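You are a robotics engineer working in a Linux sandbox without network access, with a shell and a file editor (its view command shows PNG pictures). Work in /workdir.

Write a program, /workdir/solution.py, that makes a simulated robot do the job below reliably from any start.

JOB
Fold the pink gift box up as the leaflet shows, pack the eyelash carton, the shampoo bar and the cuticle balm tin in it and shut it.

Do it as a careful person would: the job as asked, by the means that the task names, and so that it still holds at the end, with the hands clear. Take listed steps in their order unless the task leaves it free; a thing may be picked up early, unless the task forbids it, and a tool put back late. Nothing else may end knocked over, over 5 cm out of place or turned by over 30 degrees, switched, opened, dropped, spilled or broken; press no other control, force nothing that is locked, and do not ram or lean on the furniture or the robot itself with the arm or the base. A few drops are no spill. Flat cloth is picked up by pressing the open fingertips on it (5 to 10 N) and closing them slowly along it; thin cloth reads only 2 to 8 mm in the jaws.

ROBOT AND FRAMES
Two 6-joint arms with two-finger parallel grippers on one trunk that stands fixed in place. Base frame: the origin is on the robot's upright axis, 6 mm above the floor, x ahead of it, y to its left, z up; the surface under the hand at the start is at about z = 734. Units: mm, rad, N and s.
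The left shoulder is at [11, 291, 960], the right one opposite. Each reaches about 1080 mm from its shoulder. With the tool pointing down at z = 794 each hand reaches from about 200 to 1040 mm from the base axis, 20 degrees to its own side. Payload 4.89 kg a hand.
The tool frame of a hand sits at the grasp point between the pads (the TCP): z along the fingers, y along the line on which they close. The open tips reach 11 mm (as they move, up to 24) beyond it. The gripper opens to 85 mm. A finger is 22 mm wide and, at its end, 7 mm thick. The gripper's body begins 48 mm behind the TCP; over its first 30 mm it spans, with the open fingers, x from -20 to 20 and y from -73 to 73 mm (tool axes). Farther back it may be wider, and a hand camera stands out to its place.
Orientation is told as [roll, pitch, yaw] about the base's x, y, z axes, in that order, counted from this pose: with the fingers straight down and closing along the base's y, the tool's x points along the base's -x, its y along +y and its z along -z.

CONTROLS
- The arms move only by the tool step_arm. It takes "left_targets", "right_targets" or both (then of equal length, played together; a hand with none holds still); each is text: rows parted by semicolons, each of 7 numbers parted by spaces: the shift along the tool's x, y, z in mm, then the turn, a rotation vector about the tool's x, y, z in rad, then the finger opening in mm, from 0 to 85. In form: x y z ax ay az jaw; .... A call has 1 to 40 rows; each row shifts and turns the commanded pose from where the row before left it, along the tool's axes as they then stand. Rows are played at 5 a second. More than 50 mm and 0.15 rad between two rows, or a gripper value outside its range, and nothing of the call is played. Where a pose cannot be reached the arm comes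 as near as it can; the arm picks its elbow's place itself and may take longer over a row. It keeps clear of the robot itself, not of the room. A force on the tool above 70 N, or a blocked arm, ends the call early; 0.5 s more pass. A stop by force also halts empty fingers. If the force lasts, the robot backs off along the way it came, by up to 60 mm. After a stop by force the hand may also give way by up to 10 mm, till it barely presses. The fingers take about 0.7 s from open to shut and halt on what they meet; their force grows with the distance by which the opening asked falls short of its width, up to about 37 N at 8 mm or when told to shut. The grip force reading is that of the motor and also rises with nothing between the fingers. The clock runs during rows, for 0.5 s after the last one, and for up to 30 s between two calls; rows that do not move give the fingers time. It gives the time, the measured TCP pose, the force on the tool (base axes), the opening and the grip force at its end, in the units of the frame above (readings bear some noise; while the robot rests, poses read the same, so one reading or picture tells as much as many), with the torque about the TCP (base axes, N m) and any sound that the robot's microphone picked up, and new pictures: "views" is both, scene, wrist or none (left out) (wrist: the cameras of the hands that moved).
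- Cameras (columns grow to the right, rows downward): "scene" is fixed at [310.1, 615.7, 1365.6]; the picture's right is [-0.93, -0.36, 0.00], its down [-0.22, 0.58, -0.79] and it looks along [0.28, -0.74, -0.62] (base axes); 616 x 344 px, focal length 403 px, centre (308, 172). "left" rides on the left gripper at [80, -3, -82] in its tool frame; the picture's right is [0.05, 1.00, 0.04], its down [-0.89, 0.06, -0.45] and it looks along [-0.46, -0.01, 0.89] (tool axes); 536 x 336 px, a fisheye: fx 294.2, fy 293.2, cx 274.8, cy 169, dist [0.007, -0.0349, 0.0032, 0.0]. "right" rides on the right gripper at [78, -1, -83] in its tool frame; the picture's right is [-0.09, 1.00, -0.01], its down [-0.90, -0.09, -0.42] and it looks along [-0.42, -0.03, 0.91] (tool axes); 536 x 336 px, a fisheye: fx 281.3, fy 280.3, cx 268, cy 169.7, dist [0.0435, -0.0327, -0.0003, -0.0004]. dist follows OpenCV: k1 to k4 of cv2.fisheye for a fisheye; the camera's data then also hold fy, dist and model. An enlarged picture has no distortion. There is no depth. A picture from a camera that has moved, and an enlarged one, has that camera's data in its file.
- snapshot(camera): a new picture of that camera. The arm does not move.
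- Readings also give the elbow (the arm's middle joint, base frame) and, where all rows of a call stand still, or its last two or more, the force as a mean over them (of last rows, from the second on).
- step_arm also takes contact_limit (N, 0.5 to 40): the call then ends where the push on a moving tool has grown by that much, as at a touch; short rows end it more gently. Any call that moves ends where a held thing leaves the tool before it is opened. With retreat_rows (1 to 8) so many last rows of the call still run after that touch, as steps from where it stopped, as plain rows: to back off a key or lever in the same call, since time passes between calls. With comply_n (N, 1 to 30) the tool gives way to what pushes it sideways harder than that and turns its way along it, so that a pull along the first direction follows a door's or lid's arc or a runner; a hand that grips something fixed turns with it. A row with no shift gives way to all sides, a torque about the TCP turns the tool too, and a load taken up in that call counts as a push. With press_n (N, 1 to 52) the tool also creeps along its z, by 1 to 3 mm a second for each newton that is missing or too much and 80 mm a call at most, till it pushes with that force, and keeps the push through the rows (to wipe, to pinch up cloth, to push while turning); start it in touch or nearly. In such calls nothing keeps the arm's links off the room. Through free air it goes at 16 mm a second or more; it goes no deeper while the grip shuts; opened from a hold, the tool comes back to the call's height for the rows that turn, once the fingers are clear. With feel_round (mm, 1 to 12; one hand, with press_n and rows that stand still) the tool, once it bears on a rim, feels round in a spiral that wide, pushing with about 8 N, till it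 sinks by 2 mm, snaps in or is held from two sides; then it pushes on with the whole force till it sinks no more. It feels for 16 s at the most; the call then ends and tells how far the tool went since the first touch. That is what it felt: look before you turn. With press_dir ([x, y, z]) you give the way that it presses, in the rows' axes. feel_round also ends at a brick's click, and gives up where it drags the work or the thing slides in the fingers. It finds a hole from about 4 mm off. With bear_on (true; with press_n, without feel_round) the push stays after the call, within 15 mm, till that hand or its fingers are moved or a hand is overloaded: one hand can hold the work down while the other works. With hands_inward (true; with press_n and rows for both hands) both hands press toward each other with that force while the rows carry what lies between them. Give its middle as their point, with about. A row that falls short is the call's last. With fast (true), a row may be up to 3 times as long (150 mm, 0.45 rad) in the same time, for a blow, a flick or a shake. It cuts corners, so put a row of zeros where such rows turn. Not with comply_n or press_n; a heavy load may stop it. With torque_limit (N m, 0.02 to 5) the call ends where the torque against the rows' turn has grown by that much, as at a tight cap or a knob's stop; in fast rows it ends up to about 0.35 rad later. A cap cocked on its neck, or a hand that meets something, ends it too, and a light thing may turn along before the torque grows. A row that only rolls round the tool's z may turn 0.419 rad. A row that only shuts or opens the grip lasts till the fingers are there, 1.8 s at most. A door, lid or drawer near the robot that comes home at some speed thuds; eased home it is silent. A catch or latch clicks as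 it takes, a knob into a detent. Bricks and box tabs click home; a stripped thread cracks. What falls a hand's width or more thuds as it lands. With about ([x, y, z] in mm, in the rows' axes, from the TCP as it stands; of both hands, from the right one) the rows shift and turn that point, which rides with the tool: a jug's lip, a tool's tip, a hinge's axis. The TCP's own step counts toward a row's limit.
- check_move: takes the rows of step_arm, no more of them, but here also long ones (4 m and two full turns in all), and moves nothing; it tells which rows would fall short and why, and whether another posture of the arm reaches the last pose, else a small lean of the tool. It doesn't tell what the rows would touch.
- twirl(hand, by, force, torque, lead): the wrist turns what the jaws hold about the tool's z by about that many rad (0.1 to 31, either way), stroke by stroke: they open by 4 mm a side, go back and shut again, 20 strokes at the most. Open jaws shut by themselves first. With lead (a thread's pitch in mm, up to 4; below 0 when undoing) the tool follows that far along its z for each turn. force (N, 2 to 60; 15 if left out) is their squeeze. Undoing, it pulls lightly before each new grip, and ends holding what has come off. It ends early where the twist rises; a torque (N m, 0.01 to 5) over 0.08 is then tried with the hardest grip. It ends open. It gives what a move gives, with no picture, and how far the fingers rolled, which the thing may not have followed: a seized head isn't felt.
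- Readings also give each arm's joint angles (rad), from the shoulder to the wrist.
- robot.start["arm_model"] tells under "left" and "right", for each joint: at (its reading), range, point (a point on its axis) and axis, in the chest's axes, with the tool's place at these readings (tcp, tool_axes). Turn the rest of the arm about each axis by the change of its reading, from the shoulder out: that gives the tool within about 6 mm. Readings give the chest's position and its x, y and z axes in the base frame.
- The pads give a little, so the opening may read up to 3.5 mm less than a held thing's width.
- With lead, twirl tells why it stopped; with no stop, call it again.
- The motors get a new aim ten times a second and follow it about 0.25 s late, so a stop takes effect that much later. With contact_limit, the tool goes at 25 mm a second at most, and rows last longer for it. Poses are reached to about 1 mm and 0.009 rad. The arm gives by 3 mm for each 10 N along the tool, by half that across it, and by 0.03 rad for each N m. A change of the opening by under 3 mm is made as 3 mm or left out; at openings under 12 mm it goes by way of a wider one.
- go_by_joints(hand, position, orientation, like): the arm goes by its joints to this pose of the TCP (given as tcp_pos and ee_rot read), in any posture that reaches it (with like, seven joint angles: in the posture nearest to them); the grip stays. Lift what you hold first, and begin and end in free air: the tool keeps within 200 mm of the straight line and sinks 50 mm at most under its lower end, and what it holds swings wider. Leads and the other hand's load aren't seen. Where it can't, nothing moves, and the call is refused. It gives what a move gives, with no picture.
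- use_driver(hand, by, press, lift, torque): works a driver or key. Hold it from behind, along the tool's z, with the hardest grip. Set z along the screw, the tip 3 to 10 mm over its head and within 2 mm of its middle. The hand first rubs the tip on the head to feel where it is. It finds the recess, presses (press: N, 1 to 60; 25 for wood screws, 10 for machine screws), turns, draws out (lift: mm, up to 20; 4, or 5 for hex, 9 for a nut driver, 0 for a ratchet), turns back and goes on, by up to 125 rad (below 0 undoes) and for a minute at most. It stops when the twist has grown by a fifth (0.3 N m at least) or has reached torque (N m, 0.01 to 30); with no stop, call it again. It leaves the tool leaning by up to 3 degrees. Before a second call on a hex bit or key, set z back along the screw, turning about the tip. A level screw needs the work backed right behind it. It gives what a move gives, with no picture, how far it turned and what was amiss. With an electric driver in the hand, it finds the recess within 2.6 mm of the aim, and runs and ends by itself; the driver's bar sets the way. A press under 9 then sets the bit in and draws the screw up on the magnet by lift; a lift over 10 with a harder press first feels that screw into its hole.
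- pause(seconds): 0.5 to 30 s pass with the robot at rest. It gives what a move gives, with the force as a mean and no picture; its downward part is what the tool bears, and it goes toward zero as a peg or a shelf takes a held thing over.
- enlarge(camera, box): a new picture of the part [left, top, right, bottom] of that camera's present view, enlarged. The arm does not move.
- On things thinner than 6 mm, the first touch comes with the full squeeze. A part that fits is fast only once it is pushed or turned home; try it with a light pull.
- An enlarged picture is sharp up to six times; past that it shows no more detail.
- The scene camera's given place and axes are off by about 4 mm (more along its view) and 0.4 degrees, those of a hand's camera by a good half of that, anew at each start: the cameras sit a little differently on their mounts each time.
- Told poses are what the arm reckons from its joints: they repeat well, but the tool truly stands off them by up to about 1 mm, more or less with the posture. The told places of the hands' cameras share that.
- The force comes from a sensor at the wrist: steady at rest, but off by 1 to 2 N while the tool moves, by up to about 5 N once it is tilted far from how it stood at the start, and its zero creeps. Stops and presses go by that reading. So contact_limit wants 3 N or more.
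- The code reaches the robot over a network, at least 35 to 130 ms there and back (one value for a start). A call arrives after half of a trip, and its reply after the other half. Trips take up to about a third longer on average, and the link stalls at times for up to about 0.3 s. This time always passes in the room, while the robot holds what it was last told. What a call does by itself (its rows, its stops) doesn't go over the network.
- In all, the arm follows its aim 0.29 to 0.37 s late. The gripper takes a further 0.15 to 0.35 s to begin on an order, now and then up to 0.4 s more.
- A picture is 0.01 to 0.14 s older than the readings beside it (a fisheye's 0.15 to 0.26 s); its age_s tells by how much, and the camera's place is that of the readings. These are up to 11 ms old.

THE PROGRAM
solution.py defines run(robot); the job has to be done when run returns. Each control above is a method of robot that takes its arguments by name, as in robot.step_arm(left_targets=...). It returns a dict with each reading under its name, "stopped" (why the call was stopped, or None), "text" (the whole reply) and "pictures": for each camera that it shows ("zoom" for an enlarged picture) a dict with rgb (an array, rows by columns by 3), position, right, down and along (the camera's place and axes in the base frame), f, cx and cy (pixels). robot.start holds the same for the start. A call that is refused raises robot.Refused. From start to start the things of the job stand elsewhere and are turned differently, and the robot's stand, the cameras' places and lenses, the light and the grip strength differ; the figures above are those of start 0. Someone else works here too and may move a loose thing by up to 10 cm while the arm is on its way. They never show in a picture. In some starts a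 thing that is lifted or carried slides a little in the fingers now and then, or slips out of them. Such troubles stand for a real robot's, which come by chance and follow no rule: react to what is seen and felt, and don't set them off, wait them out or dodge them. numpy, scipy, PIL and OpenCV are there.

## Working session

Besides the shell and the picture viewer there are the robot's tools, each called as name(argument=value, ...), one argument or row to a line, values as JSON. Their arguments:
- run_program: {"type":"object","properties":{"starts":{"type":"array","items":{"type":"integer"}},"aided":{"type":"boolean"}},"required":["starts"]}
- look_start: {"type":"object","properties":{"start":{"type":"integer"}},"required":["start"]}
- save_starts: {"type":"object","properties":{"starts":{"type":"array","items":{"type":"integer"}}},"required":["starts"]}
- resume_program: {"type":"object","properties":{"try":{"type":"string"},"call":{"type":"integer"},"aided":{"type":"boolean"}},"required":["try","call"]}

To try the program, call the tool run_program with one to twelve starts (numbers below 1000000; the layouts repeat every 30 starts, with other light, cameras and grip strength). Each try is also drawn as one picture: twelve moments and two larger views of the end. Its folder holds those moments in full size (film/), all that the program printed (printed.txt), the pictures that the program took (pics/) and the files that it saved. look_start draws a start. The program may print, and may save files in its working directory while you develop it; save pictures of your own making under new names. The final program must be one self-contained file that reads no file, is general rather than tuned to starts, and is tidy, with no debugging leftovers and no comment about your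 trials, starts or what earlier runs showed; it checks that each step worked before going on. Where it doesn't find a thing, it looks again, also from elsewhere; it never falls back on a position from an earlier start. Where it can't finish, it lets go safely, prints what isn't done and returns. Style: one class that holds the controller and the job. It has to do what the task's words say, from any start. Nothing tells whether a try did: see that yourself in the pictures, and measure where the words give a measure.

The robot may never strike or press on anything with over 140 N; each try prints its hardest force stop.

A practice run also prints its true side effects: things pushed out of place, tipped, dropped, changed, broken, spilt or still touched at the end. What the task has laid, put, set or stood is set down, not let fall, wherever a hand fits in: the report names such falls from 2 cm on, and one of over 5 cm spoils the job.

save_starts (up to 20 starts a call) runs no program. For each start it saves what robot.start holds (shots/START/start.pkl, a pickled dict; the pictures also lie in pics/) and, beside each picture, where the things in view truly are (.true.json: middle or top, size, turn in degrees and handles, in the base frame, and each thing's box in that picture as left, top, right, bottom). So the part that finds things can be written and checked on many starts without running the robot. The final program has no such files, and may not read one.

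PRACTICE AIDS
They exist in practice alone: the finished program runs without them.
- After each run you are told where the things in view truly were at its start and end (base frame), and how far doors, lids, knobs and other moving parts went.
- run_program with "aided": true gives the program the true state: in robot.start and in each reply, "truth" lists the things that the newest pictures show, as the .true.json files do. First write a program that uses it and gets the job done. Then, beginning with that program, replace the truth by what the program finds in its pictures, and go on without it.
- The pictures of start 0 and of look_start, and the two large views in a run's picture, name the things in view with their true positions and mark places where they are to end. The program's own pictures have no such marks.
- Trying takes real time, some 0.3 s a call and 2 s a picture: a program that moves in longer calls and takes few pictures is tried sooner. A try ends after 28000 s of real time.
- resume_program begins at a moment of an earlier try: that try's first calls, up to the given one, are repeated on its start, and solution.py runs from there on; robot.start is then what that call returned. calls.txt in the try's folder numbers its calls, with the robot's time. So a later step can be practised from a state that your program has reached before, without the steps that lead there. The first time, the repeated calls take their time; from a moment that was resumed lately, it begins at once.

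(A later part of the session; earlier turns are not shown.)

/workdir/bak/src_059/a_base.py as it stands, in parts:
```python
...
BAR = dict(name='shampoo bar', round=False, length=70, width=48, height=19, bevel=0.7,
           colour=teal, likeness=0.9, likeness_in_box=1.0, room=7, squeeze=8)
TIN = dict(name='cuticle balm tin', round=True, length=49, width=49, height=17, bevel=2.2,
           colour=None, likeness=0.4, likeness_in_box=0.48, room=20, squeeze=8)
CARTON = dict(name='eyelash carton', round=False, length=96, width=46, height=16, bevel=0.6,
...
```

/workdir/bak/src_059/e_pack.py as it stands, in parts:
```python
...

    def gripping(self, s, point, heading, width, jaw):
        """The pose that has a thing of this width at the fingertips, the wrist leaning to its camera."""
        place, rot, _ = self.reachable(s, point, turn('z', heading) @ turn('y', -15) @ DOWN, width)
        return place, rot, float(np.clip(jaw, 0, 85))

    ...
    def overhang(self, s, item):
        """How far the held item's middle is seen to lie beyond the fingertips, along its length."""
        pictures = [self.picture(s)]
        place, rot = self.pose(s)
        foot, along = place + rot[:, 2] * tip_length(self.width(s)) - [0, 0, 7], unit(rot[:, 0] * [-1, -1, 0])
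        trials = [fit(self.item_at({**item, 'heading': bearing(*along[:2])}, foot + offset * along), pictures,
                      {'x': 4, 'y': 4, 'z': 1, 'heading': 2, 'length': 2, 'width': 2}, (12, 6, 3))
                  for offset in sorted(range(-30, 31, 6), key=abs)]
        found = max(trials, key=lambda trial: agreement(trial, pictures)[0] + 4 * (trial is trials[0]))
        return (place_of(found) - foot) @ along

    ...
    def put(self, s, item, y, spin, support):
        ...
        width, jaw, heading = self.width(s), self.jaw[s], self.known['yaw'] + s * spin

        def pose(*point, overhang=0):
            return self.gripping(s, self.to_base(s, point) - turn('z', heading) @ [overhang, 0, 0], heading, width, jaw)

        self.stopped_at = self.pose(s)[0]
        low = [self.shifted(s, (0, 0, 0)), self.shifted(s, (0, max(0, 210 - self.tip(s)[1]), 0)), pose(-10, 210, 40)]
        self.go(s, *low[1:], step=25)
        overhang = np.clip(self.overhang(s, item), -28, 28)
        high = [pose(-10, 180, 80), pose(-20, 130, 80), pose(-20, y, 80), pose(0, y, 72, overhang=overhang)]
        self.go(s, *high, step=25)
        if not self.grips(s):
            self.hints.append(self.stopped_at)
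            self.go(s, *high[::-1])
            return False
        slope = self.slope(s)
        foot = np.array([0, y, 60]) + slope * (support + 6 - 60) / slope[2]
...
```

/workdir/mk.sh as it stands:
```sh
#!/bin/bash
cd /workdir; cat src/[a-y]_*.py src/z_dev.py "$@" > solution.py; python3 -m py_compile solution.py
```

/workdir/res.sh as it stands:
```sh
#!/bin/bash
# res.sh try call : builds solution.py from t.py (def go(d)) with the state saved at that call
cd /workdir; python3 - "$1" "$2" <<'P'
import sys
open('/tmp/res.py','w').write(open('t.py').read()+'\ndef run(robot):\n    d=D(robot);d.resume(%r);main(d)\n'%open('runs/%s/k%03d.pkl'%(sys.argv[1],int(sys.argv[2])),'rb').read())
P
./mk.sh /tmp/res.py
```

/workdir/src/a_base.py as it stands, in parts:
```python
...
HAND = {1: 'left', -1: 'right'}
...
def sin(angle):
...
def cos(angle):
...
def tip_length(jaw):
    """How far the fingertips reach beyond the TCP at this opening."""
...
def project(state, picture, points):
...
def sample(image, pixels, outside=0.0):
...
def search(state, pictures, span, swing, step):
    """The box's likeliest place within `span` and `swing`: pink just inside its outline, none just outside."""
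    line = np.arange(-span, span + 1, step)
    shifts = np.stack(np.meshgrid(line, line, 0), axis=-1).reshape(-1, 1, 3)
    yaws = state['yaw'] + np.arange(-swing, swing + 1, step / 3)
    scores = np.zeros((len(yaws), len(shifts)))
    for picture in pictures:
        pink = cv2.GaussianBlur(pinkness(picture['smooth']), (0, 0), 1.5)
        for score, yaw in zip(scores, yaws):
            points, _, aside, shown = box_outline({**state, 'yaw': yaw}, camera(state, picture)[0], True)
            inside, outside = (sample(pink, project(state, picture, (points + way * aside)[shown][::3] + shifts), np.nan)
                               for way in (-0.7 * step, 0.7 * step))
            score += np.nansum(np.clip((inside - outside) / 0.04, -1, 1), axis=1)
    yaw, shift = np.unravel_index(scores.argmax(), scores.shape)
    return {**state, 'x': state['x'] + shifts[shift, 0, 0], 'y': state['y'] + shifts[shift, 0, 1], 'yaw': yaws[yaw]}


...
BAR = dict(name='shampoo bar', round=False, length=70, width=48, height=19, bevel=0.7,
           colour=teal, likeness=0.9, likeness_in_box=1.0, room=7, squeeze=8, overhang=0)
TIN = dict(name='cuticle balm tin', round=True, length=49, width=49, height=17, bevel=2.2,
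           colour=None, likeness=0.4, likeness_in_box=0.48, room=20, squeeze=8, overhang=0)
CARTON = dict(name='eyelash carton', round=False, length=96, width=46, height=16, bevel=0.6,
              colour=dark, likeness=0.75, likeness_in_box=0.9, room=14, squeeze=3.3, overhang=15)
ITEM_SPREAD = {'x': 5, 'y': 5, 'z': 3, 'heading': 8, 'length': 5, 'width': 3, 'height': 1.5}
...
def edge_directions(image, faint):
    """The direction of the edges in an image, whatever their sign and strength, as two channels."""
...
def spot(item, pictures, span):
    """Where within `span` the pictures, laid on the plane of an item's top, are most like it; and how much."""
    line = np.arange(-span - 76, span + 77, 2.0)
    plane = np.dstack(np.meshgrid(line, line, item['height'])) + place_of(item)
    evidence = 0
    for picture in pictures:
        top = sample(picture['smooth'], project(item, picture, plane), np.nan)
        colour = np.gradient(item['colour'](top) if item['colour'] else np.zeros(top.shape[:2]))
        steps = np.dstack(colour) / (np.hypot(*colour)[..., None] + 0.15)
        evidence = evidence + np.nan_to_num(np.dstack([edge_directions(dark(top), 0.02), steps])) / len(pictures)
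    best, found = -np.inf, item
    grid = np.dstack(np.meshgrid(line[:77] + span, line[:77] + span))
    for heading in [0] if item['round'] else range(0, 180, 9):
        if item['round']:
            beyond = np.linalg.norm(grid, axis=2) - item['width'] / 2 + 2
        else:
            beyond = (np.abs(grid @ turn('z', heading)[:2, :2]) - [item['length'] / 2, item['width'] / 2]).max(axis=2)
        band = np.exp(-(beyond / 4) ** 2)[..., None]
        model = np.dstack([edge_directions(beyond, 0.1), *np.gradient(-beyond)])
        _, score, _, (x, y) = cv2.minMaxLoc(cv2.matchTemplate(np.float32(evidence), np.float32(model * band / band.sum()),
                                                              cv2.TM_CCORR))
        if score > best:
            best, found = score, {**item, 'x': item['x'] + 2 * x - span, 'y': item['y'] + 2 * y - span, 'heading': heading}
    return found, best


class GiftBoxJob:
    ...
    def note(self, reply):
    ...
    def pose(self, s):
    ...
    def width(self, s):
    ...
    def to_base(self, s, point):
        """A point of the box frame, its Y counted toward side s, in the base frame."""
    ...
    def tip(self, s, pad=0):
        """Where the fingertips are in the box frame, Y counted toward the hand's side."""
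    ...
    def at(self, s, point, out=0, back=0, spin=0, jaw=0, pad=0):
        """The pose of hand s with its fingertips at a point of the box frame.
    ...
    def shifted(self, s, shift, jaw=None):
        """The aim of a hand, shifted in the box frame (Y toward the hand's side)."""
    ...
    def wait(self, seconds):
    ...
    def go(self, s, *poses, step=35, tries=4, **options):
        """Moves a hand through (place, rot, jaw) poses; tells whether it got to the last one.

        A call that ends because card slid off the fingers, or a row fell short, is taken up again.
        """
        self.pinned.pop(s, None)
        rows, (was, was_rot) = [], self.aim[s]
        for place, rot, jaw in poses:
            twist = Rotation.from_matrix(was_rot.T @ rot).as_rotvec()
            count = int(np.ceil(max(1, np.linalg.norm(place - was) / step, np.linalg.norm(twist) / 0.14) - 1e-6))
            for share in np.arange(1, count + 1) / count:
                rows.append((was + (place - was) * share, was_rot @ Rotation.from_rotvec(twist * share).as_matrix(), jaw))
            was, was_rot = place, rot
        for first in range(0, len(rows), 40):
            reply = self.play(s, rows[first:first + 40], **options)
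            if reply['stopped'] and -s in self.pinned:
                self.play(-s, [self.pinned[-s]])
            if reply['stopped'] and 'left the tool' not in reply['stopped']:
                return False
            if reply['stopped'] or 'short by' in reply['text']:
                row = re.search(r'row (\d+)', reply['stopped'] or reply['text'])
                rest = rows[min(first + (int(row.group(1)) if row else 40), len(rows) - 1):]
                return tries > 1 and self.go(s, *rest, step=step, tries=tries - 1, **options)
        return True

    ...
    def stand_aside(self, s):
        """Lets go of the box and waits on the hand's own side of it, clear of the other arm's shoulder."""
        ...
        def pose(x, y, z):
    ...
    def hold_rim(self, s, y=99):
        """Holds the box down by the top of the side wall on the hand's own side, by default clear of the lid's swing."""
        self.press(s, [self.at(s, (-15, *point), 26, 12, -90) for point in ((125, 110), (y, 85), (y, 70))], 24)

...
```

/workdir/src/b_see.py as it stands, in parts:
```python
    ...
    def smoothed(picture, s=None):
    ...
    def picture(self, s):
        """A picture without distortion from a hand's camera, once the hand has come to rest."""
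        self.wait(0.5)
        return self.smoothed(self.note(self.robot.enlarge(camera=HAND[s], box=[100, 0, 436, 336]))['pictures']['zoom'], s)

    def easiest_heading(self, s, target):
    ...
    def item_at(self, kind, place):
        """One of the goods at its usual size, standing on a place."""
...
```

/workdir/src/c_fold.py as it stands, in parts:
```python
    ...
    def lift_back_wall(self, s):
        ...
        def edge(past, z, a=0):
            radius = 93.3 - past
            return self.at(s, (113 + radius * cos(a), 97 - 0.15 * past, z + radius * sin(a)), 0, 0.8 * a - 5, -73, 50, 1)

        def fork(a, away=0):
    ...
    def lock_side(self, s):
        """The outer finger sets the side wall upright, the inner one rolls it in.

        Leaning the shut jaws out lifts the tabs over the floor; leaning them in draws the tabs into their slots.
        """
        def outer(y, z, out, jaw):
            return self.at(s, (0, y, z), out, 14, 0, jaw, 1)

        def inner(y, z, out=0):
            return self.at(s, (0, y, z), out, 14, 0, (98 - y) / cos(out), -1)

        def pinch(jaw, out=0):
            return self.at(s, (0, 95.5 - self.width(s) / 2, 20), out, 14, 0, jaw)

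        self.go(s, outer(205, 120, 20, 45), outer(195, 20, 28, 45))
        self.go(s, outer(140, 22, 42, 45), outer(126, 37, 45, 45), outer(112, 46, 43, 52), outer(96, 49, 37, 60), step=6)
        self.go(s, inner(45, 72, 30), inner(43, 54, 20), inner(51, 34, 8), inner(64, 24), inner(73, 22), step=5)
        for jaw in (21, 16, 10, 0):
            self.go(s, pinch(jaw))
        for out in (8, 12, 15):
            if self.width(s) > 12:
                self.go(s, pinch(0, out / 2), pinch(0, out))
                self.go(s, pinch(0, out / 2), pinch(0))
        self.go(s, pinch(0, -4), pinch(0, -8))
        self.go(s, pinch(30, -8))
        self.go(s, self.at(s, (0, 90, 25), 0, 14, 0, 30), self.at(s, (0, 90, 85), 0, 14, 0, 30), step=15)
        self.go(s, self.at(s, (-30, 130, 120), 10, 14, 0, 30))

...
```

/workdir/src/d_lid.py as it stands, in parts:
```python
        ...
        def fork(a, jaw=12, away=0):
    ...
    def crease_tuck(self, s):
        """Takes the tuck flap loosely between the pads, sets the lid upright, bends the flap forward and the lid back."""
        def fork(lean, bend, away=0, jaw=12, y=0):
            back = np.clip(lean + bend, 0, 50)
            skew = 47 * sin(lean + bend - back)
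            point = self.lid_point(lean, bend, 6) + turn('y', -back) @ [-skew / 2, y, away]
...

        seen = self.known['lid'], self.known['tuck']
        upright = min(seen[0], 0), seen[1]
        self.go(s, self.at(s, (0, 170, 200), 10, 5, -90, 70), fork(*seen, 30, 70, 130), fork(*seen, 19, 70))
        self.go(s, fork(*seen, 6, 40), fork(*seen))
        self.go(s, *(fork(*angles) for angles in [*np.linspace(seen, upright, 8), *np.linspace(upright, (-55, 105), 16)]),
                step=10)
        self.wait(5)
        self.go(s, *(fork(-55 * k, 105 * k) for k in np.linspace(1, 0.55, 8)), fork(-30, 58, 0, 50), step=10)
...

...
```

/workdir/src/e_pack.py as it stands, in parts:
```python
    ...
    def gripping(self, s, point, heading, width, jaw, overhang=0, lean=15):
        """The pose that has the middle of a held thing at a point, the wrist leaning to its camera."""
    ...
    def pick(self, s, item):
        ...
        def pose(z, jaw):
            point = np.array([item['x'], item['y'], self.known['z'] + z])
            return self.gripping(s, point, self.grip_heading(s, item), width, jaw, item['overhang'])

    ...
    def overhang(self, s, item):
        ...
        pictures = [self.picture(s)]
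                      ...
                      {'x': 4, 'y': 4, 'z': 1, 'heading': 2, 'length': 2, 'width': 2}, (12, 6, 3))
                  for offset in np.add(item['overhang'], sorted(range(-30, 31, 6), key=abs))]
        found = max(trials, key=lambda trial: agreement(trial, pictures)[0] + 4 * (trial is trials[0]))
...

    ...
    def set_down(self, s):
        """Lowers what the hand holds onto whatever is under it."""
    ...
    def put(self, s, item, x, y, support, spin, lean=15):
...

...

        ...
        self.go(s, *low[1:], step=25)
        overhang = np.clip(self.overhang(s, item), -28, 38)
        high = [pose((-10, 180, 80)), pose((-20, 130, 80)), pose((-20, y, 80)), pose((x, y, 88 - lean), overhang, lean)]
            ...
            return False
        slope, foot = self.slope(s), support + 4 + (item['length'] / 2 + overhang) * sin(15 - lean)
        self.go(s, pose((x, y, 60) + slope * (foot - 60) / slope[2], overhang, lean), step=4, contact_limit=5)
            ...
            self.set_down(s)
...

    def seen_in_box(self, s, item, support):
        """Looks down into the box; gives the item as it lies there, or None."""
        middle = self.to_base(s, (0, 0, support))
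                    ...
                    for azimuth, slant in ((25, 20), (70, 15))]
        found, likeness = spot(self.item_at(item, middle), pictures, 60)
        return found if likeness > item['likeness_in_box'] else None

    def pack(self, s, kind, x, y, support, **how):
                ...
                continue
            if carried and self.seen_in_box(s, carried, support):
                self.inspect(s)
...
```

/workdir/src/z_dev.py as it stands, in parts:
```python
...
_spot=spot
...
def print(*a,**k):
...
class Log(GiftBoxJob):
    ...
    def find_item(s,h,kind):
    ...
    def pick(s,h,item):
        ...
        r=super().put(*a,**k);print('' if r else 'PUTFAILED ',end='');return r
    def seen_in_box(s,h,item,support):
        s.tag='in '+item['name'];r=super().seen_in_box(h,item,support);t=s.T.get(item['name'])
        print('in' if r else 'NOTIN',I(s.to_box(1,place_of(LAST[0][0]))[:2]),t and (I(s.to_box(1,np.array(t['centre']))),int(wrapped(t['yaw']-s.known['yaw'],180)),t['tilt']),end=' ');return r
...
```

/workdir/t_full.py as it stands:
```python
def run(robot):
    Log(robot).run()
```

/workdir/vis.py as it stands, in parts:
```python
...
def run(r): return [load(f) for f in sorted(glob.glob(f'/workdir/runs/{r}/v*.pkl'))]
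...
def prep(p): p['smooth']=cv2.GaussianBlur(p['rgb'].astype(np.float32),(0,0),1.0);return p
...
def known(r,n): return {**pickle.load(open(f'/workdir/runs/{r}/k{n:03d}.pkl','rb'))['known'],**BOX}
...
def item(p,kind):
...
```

View /workdir/pics/m.png

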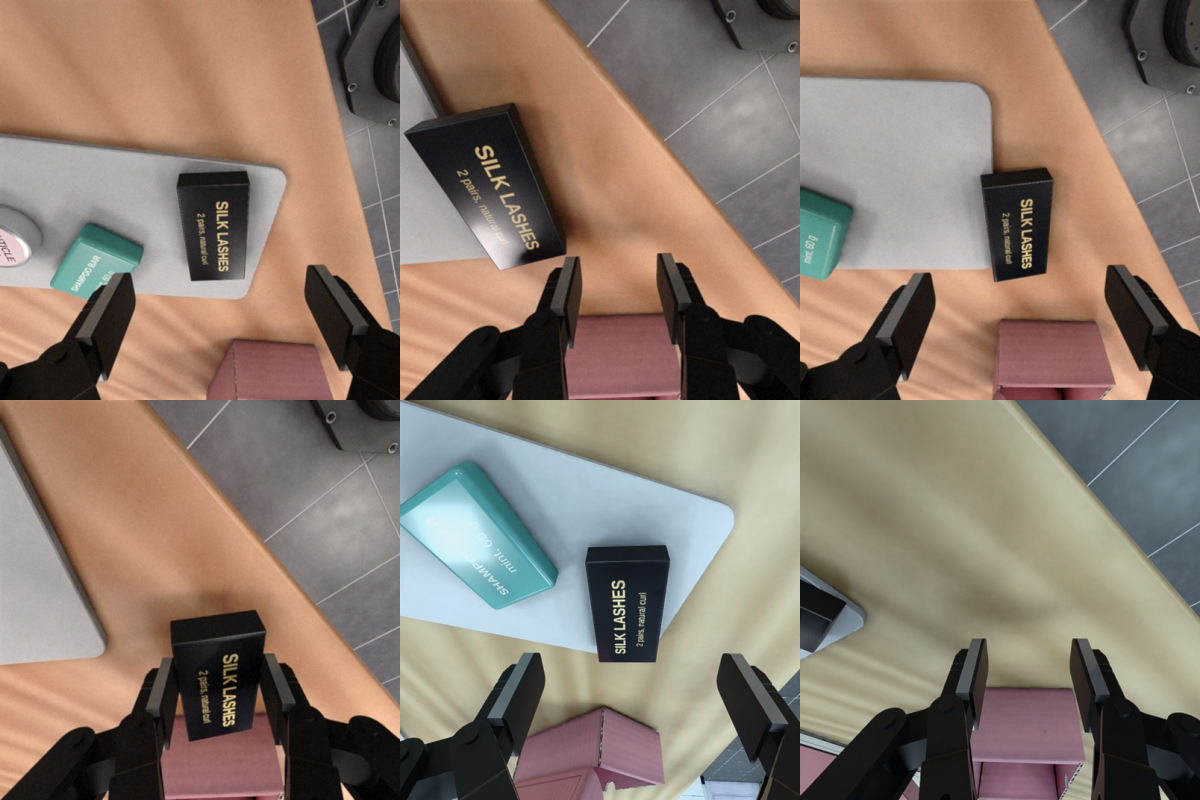

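```bash
cd /workdir && cat > t.py <<'E'
D=Log
def main(self):
    self.holding=1,self.hold_rim,(95,)
    def see(tag):
        self.note(self.robot.snapshot(camera='right'));t=self.T['eyelash carton'];p,R=self.pose(-1);tip=p+R[:,2]*tip_length(self.width(-1))
        print(tag,'dz%.1f tilt%s f%.1f;'%(t['centre'][2]-tip[2],t['tilt'],self.reading['right_finger_force']),end=' ')
    for over in (15,0,6):
        self.stand_aside(-1)
        it=self.find_item(-1,{**CARTON,'overhang':over})
        if not self.pick(-1,it): continue
        print('OVER',over,end=' ');see('lift');home=self.shifted(-1,(0,0,0))
        there=self.gripping(-1,self.to_base(-1,(-10,210,40)),self.known['yaw']+90,self.width(-1),self.jaw[-1])
        for k in range(2):
            self.go(-1,there,step=25);see('there');self.wait(3);self.go(-1,home,step=25);see('back')
        self.set_down(-1)
E
./res.sh 061_start12132 336
```

```text
(no output)
```

resume_program(
  try="061_start12132",
  call=336,
  aided=true,
)

```text
start 12132: the program ran to its end; ended at 848 s after 107 calls; force stops 0; side effects: gift box left side is still touched; gift box left roll is still touched; picture: runs/062_start12132/film.png
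truly, at the start (base frame, mm): pink gift box middle [670.0, -140.0, 749.0], turned -150.0 degrees; eyelash carton middle [510.0, -405.0, 762.0], turned 48.0 degrees; pink gift box inside top [672.0, -144.0, 751.0], turned -150.0 degrees; shampoo bar middle [603.0, -445.0, 764.0], turned -171.0 degrees; cuticle balm tin middle [625.0, -511.0, 762.0], turned 41.0 degrees; pink gift box front wall middle [628.0, -69.0, 749.0], turned to 0.0 degrees (shut 90.0, open 0.0); pink gift box right front ear middle [530.0, -127.0, 749.0], turned to -0.0 degrees (shut 90.0, open 0.0); pink gift box left front ear middle [727.0, -12.0, 749.0], turned to -0.0 degrees (shut 90.0, open 0.0); pink gift box right outer wall middle [563.0, -202.0, 749.0], turned to -0.0 degrees (shut 90.0, open 0.0); pink gift box right wall top middle [535.0, -219.0, 749.0], turned to 0.0 degrees (shut 90.0, open 0.0); pink gift box right inner wall middle [507.0, -235.0, 749.0], turned to 0.0 degrees (shut 90.0, open 0.0); pink gift box left outer wall middle [776.0, -79.0, 749.0], turned to -0.0 degrees (shut 90.0, open 0.0); pink gift box back wall middle [712.0, -213.0, 749.0], turned to -0.0 degrees (shut 90.0, open 0.0); pink gift box left wall top middle [804.0, -62.0, 749.0], turned to 0.0 degrees (shut 90.0, open 0.0); pink gift box right back ear middle [613.0, -269.0, 749.0], turned to 0.0 degrees (shut 90.0, open 0.0); gift goods board middle [582.0, -458.0, 751.0], turned 39.0 degrees
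truly, at the end (base frame, mm): pink gift box middle [671.0, -151.0, 749.0], turned -144.0 degrees; eyelash carton middle [510.0, -330.0, 760.0], turned 43.0 degrees; pink gift box inside top [673.0, -154.0, 751.0], turned -144.0 degrees; shampoo bar middle [603.0, -445.0, 764.0], turned -171.0 degrees; cuticle balm tin middle [625.0, -511.0, 762.0], turned 41.0 degrees; pink gift box left wall top middle [744.0, -98.0, 808.0], turned to 92.5 degrees (shut 90.0, open 0.0); pink gift box left outer wall middle [747.0, -96.0, 779.0], turned to 89.5 degrees (shut 90.0, open 0.0); pink gift box left front ear middle [726.0, -73.0, 777.0], turned to 89.5 degrees (shut 90.0, open 0.0); pink gift box left inner wall middle [741.0, -100.0, 779.0], turned to 86.8 degrees (shut 90.0, open 0.0); pink gift box left back ear middle [762.0, -123.0, 778.0], turned to 89.5 degrees (shut 90.0, open 0.0); pink gift box left lid wing middle [771.0, -152.0, 865.0], turned to 93.0 degrees (shut 90.0, open 0.0); pink gift box front wall middle [639.0, -106.0, 778.0], turned to 89.6 degrees (shut 90.0, open 0.0); pink gift box back wall middle [702.0, -195.0, 779.0], turned to 89.4 degrees (shut 90.0, open 0.0); pink gift box lid middle [716.0, -214.0, 855.0], turned to -26.4 degrees (shut 90.0, open 0.0); gift goods board middle [582.0, -458.0, 751.0], turned 39.0 degrees; pink gift box right back ear middle [615.0, -228.0, 778.0], turned to 89.5 degrees (shut 90.0, open 0.0)
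truly, parts that move: pink gift box front wall turns from 90 (shut) to 0 (open) degrees: 0 at the start, 0 to 147.2 on the way, 89.6 at the end; pink gift box right front ear turns from 90 (shut) to 0 (open) degrees: -0 at the start, -28.7 to 152.4 on the way, 89.5 at the end; pink gift box left front ear turns from 90 (shut) to 0 (open) degrees: -0 at the start, -28.7 to 153 on the way, 89.5 at the end; pink gift box right outer wall turns from 90 (shut) to 0 (open) degrees: -0 at the start, -0 to 90.5 on the way, 89.5 at the end; pink gift box right wall top turns from 90 (shut) to 0 (open) degrees: 0 at the start, -0.2 to 98.4 on the way, 94.1 at the end; pink gift box right inner wall turns from 90 (shut) to 0 (open) degrees: 0 at the start, 0 to 107.9 on the way, 85.2 at the end; pink gift box left outer wall turns from 90 (shut) to 0 (open) degrees: -0 at the start, -0 to 90.5 on the way, 89.5 at the end; pink gift box back wall turns from 90 (shut) to 0 (open) degrees: -0 at the start, -0 to 146.8 on the way, 89.4 at the end

eyelash spot280=1.74 spot280=1.29 spot220=1.33 spot4=1.47 [17] err [ 0.8  0.1  0.4 -0.4] pick True w-0.4 f9.1 OVER 15 lift dz1.6 tilt0 f9.1; 
  ![28] stopped in row 6 (right hand): the held thing left the tool;  @main+12
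there dz-25.8 tilt9 f0.1; back dz-27.1 tilt9 f0.1; there dz-26.3 tilt9 f0.1; back dz-27.0 tilt9 f0.2; 
eyelash spot220=1.15 spot4=1.39 [49] err [-0.1 -0.1  0.7 -0.1] pick True w0.6 f11.7 OVER 0 lift dz-0.8 tilt9 f11.7; there dz-0.9 tilt10 f12.0; back dz-1.3 tilt9 f12.3; there dz-1.1 tilt9 f12.4; back dz-0.8 tilt9 f12.6; 
   at (52,238,14) F (0,0,0) 
eyelash spot220=1.11 spot4=1.32 [83] err [0.6 0.5 0.2 0.3] pick True w0.2 f11.0 OVER 6 lift dz-0.7 tilt9 f11.0; there dz-0.8 tilt9 f10.1; back dz-0.9 tilt9 f10.4; there dz-1.4 tilt9 f10.3; back dz-1.0 tilt9 f10.7; 
   at (54,244,14) F (0,0,0)
```

```bash
cd /workdir && sed -i 's/for over in (15,0,6)/for over in (0,15,15)/' t.py && ./res.sh 061_start12132 336
```

```text
(no output)
```

resume_program(
  try="061_start12132",
  call=336,
  aided=true,
)

```text
start 12132: the program ran to its end; ended at 856 s after 109 calls; force stops 0; side effects: gift box left side is still touched; gift box left roll is still touched; picture: runs/063_start12132/film.png
truly, at the start (base frame, mm): pink gift box middle [670.0, -140.0, 749.0], turned -150.0 degrees; eyelash carton middle [510.0, -405.0, 762.0], turned 48.0 degrees; pink gift box inside top [672.0, -144.0, 751.0], turned -150.0 degrees; shampoo bar middle [603.0, -445.0, 764.0], turned -171.0 degrees; cuticle balm tin middle [625.0, -511.0, 762.0], turned 41.0 degrees; pink gift box front wall middle [628.0, -69.0, 749.0], turned to 0.0 degrees (shut 90.0, open 0.0); pink gift box right front ear middle [530.0, -127.0, 749.0], turned to -0.0 degrees (shut 90.0, open 0.0); pink gift box left front ear middle [727.0, -12.0, 749.0], turned to -0.0 degrees (shut 90.0, open 0.0); pink gift box right outer wall middle [563.0, -202.0, 749.0], turned to -0.0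 degrees (shut 90.0, open 0.0); pink gift box right wall top middle [535.0, -219.0, 749.0], turned to 0.0 degrees (shut 90.0, open 0.0); pink gift box right inner wall middle [507.0, -235.0, 749.0], turned to 0.0 degrees (shut 90.0, open 0.0); pink gift box left outer wall middle [776.0, -79.0, 749.0], turned to -0.0 degrees (shut 90.0, open 0.0); pink gift box back wall middle [712.0, -213.0, 749.0], turned to -0.0 degrees (shut 90.0, open 0.0); pink gift box left wall top middle [804.0, -62.0, 749.0], turned to 0.0 degrees (shut 90.0, open 0.0); pink gift box right back ear middle [613.0, -269.0, 749.0], turned to 0.0 degrees (shut 90.0, open 0.0); gift goods board middle [582.0, -458.0, 751.0], turned 39.0 degrees
truly, at the end (base frame, mm): pink gift box middle [671.0, -150.0, 749.0], turned -145.0 degrees; eyelash carton middle [510.0, -405.0, 762.0], turned 48.0 degrees; pink gift box inside top [674.0, -154.0, 751.0], turned -145.0 degrees; shampoo bar middle [603.0, -445.0, 764.0], turned -171.0 degrees; cuticle balm tin middle [625.0, -511.0, 762.0], turned 41.0 degrees; pink gift box left wall top middle [745.0, -98.0, 808.0], turned to 92.5 degrees (shut 90.0, open 0.0); pink gift box left outer wall middle [747.0, -96.0, 779.0], turned to 89.5 degrees (shut 90.0, open 0.0); pink gift box left inner wall middle [742.0, -100.0, 779.0], turned to 86.8 degrees (shut 90.0, open 0.0); pink gift box left lid wing middle [772.0, -152.0, 865.0], turned to 93.0 degrees (shut 90.0, open 0.0); gift goods board middle [582.0, -458.0, 751.0], turned 39.0 degrees; pink gift box front wall middle [640.0, -106.0, 778.0], turned to 89.6 degrees (shut 90.0, open 0.0); pink gift box back wall middle [703.0, -195.0, 779.0], turned to 89.4 degrees (shut 90.0, open 0.0); pink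 gift box lid middle [717.0, -214.0, 855.0], turned to -26.4 degrees (shut 90.0, open 0.0); pink gift box tuck flap middle [723.0, -223.0, 924.0], turned to 55.2 degrees (shut 90.0, open 0.0); pink gift box right wall top middle [598.0, -203.0, 808.0], turned to 94.1 degrees (shut 90.0, open 0.0); pink gift box right inner wall middle [601.0, -200.0, 779.0], turned to 85.2 degrees (shut 90.0, open 0.0)
truly, parts that move: pink gift box front wall turns from 90 (shut) to 0 (open) degrees: 0 at the start, 0 to 89.6 on the way, 89.6 at the end; pink gift box right front ear turns from 90 (shut) to 0 (open) degrees: -0 at the start, -0 to -0 on the way, -0 at the end; pink gift box left front ear turns from 90 (shut) to 0 (open) degrees: -0 at the start, -0 to 89.5 on the way, 89.5 at the end; pink gift box right outer wall turns from 90 (shut) to 0 (open) degrees: -0 at the start, -0 to 89.5 on the way, 89.5 at the end; pink gift box right wall top turns from 90 (shut) to 0 (open) degrees: 0 at the start, 0 to 94.2 on the way, 94.1 at the end; pink gift box right inner wall turns from 90 (shut) to 0 (open) degrees: 0 at the start, 0 to 85.2 on the way, 85.2 at the end; pink gift box left outer wall turns from 90 (shut) to 0 (open) degrees: -0 at the start, -0 to 90.4 on the way, 89.5 at the end; pink gift box back wall turns from 90 (shut) to 0 (open) degrees: -0 at the start, -0 to 89.4 on the way, 89.4 at the end

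eyelash spot280=1.77 spot280=1.27 spot220=1.32 spot4=1.48 [17] err [ 0.9  0.2  0.4 -0.3] pick True w-0.5 f8.5 OVER 0 lift dz0.6 tilt0 f8.5; there dz0.3 tilt0 f9.4; back dz1.6 tilt0 f8.7; there dz1.1 tilt0 f9.0; back dz1.2 tilt0 f8.7; 
   at (114,282,14) F (0,-1,0) 
eyelash spot220=1.31 spot4=1.47 [51] err [ 0.9 -0.2  0.5 -0.3] pick True w-0.5 f8.6 OVER 15 lift dz1.2 tilt0 f8.6; there dz1.0 tilt0 f9.3; back dz1.1 tilt0 f9.4; there dz0.6 tilt0 f9.3; back dz1.0 tilt0 f9.2; 
   at (118,297,14) F (0,0,0) 
eyelash spot220=1.32 spot4=1.47 [85] err [ 1.1  0.3 -0.5 -0.3] pick True w-0.5 f9.9 OVER 15 lift dz1.1 tilt0 f9.9; there dz0.8 tilt1 f9.8; back dz1.1 tilt0 f10.0; there dz1.1 tilt0 f9.1; back dz1.0 tilt0 f9.5; 
   at (118,296,14) F (0,0,0)
```

```bash
cd /workdir && python3 - <<'E'
def sub(f,a,b):
    t=open(f).read();assert t.count(a)==1,(f,a,t.count(a));open(f,'w').write(t.replace(a,b))
f='src/a_base.py'
sub(f,"room=7, squeeze=8, overhang=0)","room=7, squeeze=8)")
sub(f,"room=20, squeeze=8, overhang=0)","room=20, squeeze=8)")
sub(f,"likeness_in_box=0.9, room=14, squeeze=3.3, overhang=15)","likeness_in_box=0.8, room=14, squeeze=3.3)")
f='src/e_pack.py'
sub(f,"width, jaw, item['overhang'])","width, jaw)")
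sub(f,"np.add(item['overhang'], sorted(range(-30, 31, 6), key=abs))]","sorted(range(-30, 31, 6), key=abs)]")
sub(f,"-28, 38)","-28, 28)")
sub(f,"support + 4 + (item['length'] / 2 + overhang) * sin(15 - lean)","support + 5 + (item['length'] / 2 + max(overhang, 4)) * sin(15 - lean)")
E
./mk.sh t_full.py; cp -r src bak/src_064; cat > e22.py <<'E'
# in-box scores of ABSENT items, from recorded pictures
from vis import *
for r in sorted(glob.glob('runs/061_*')):
    P=[p for p in run(r[5:]) if isinstance(p['tag'],str) and p['tag'].startswith('in ')];o=[]
    for prev,kind in(('eyelash carton',S.BAR),('shampoo bar',S.TIN)):
        Q=[prep(p) for p in P if p['tag']=='in '+prev][:2];k=Q[0]['known']
        it={**k,'heading':0,**kind,'z':k['z']+18.8};o.append('%.2f'%S._spot(it,Q,60)[1])
    print(o,end=' ')
print()
for r in sorted(glob.glob('runs/059_*')):
    Q=[prep(p) for p in run(r[5:]) if p['tag']=='in shampoo bar'][:2];k=Q[0]['known'];print('%.2f'%S._spot({**k,'heading':0,**S.CARTON,'z':k['z']+2.8},Q,60)[1],end=' ')
E
python3 e22.py; awk 'length>120{print FILENAME": "FNR": "length}' src/[a-y]_*.py
```

```text
['1.15', '0.33'] ['1.01', '0.45'] ['0.92', '0.34'] ['1.13', '0.41'] ['0.91', '0.36'] ['0.93', '0.40'] ['1.10', '0.39'] ['0.96', '0.34'] ['0.94', '0.47'] 
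1.01 0.88 0.98 1.05 1.08 1.03 0.89 0.83 src/a_base.py: 244: 121
src/a_base.py: 314: 122
src/a_base.py: 317: 123
src/a_base.py: 437: 122
src/a_base.py: 508: 121
src/b_see.py: 11: 122
src/c_fold.py: 26: 121
src/c_fold.py: 152: 121
src/d_lid.py: 41: 122
src/d_lid.py: 52: 122
```

```bash
cd /workdir && python3 - <<'E'
def sub(f,a,b):
    t=open(f).read();assert t.count(a)==1,(f,a,t.count(a));open(f,'w').write(t.replace(a,b))
f='src/a_base.py'
sub(f,"likeness_in_box=1.0, room=7","likeness_in_box=1.3, room=7")
sub(f,"likeness_in_box=0.48,","likeness_in_box=0.55,")
sub(f,"likeness_in_box=0.8, room=14","likeness_in_box=0.95, room=8")
sub(f,'''            inside, outside = (sample(pink, project(state, picture, (points + way * aside)[shown][::3] + shifts), np.nan)
                               for way in (-0.7 * step, 0.7 * step))
''','''            probes = [(points + way * step * aside)[shown][::3] + shifts for way in (-0.7, 0.7)]
            inside, outside = (sample(pink, project(state, picture, probe), np.nan) for probe in probes)
''')
sub(f,'''        model = np.dstack([edge_directions(beyond, 0.1), *np.gradient(-beyond)])
        _, score, _, (x, y) = cv2.minMaxLoc(cv2.matchTemplate(np.float32(evidence), np.float32(model * band / band.sum()),
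                                                              cv2.TM_CCORR))
        if score > best:
            best, found = score, {**item, 'x': item['x'] + 2 * x - span, 'y': item['y'] + 2 * y - span, 'heading': heading}
''','''        model = np.dstack([edge_directions(beyond, 0.1), *np.gradient(-beyond)]) * band / band.sum()
        _, score, _, (x, y) = cv2.minMaxLoc(cv2.matchTemplate(np.float32(evidence), np.float32(model), cv2.TM_CCORR))
        if score > best:
            best = score
            found = {**item, 'x': item['x'] + 2 * x - span, 'y': item['y'] + 2 * y - span, 'heading': heading}
''')
sub(f,'''                rows.append((was + (place - was) * share, was_rot @ Rotation.from_rotvec(twist * share).as_matrix(), jaw))
''','''                turned = was_rot @ Rotation.from_rotvec(twist * share).as_matrix()
                rows.append((was + (place - was) * share, turned, jaw))
''')
sub(f,"by the top of the side wall on the hand's own side, by default clear of the lid's swing.","by the top of the hand's own side wall, by default clear of the lid's swing.")
sub('src/b_see.py','''        return self.smoothed(self.note(self.robot.enlarge(camera=HAND[s], box=[100, 0, 436, 336]))['pictures']['zoom'], s)
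''','''        reply = self.note(self.robot.enlarge(camera=HAND[s], box=[100, 0, 436, 336]))
        return self.smoothed(reply['pictures']['zoom'], s)
''')
f='src/c_fold.py'
sub(f,'''            return self.at(s, (113 + radius * cos(a), 97 - 0.15 * past, z + radius * sin(a)), 0, 0.8 * a - 5, -73, 50, 1)
''','''            point = 113 + radius * cos(a), 97 - 0.15 * past, z + radius * sin(a)
            return self.at(s, point, 0, 0.8 * a - 5, -73, 50, 1)
''')
sub(f,"outer(96, 49, 37, 60), step=6)","outer(96, 49, 37, 60),\n                step=6)")
f='src/d_lid.py'
sub(f,"Takes the tuck flap loosely between the pads, sets the lid upright, bends the flap forward and the lid back.","With the tuck flap loosely between the pads, rights the lid, bends the flap forward and the lid back.")
sub(f,'''        self.go(s, *(fork(*angles) for angles in [*np.linspace(seen, upright, 8), *np.linspace(upright, (-55, 105), 16)]),
                step=10)
''','''        self.go(s, *(fork(*angles) for angles in way), step=10)
''')
sub(f,'''        upright = min(seen[0], 0), seen[1]
''','''        upright = min(seen[0], 0), seen[1]
        way = [*np.linspace(seen, upright, 8), *np.linspace(upright, (-55, 105), 16)]
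''')
f='src/e_pack.py'
sub(f,'''    def seen_in_box(self, s, item, support):
        """Looks down into the box; gives the item as it lies there, or None."""''','''    def seen_in_box(self, s, item, support, strictness):
        """Looks down into the box; tells whether the item lies there."""''')
sub(f,'''        found, likeness = spot(self.item_at(item, middle), pictures, 60)
        return found if likeness > item['likeness_in_box'] else None
''','''        return spot(self.item_at(item, middle), pictures, 60)[1] > strictness * item['likeness_in_box']
''')
sub(f,"self.seen_in_box(s, carried, support):","self.seen_in_box(s, carried, support, 1 if item else 0.87):")
sub('src/z_dev.py',"def seen_in_box(s,h,item,support):","def seen_in_box(s,h,item,*a):")
sub('src/z_dev.py',"super().seen_in_box(h,item,support)","super().seen_in_box(h,item,*a)")
E
./mk.sh t_full.py; awk 'length>120{print FILENAME": "FNR": "length}' src/[a-y]_*.py; python3 reach.py 0 19; rm -r bak/src_064; cp -r src bak/src_064; printf '#!/bin/bash\ncd /workdir; cat src/[a-y]_*.py > solution.py; printf "\\n\\ndef run(robot):\\n    GiftBoxJob(robot).run()\\n" >> solution.py\n' > final.sh; chmod +x final.sh; python3 -c "print([13020+30*i+l for i,l in enumerate((11,16,0,7,3,18))])"
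```

```text
0 (588,2,22)  | 
19 (706,294,-16) fold_wingR:8 putR:11 | 
[13031, 13066, 13080, 13117, 13143, 13188]
```

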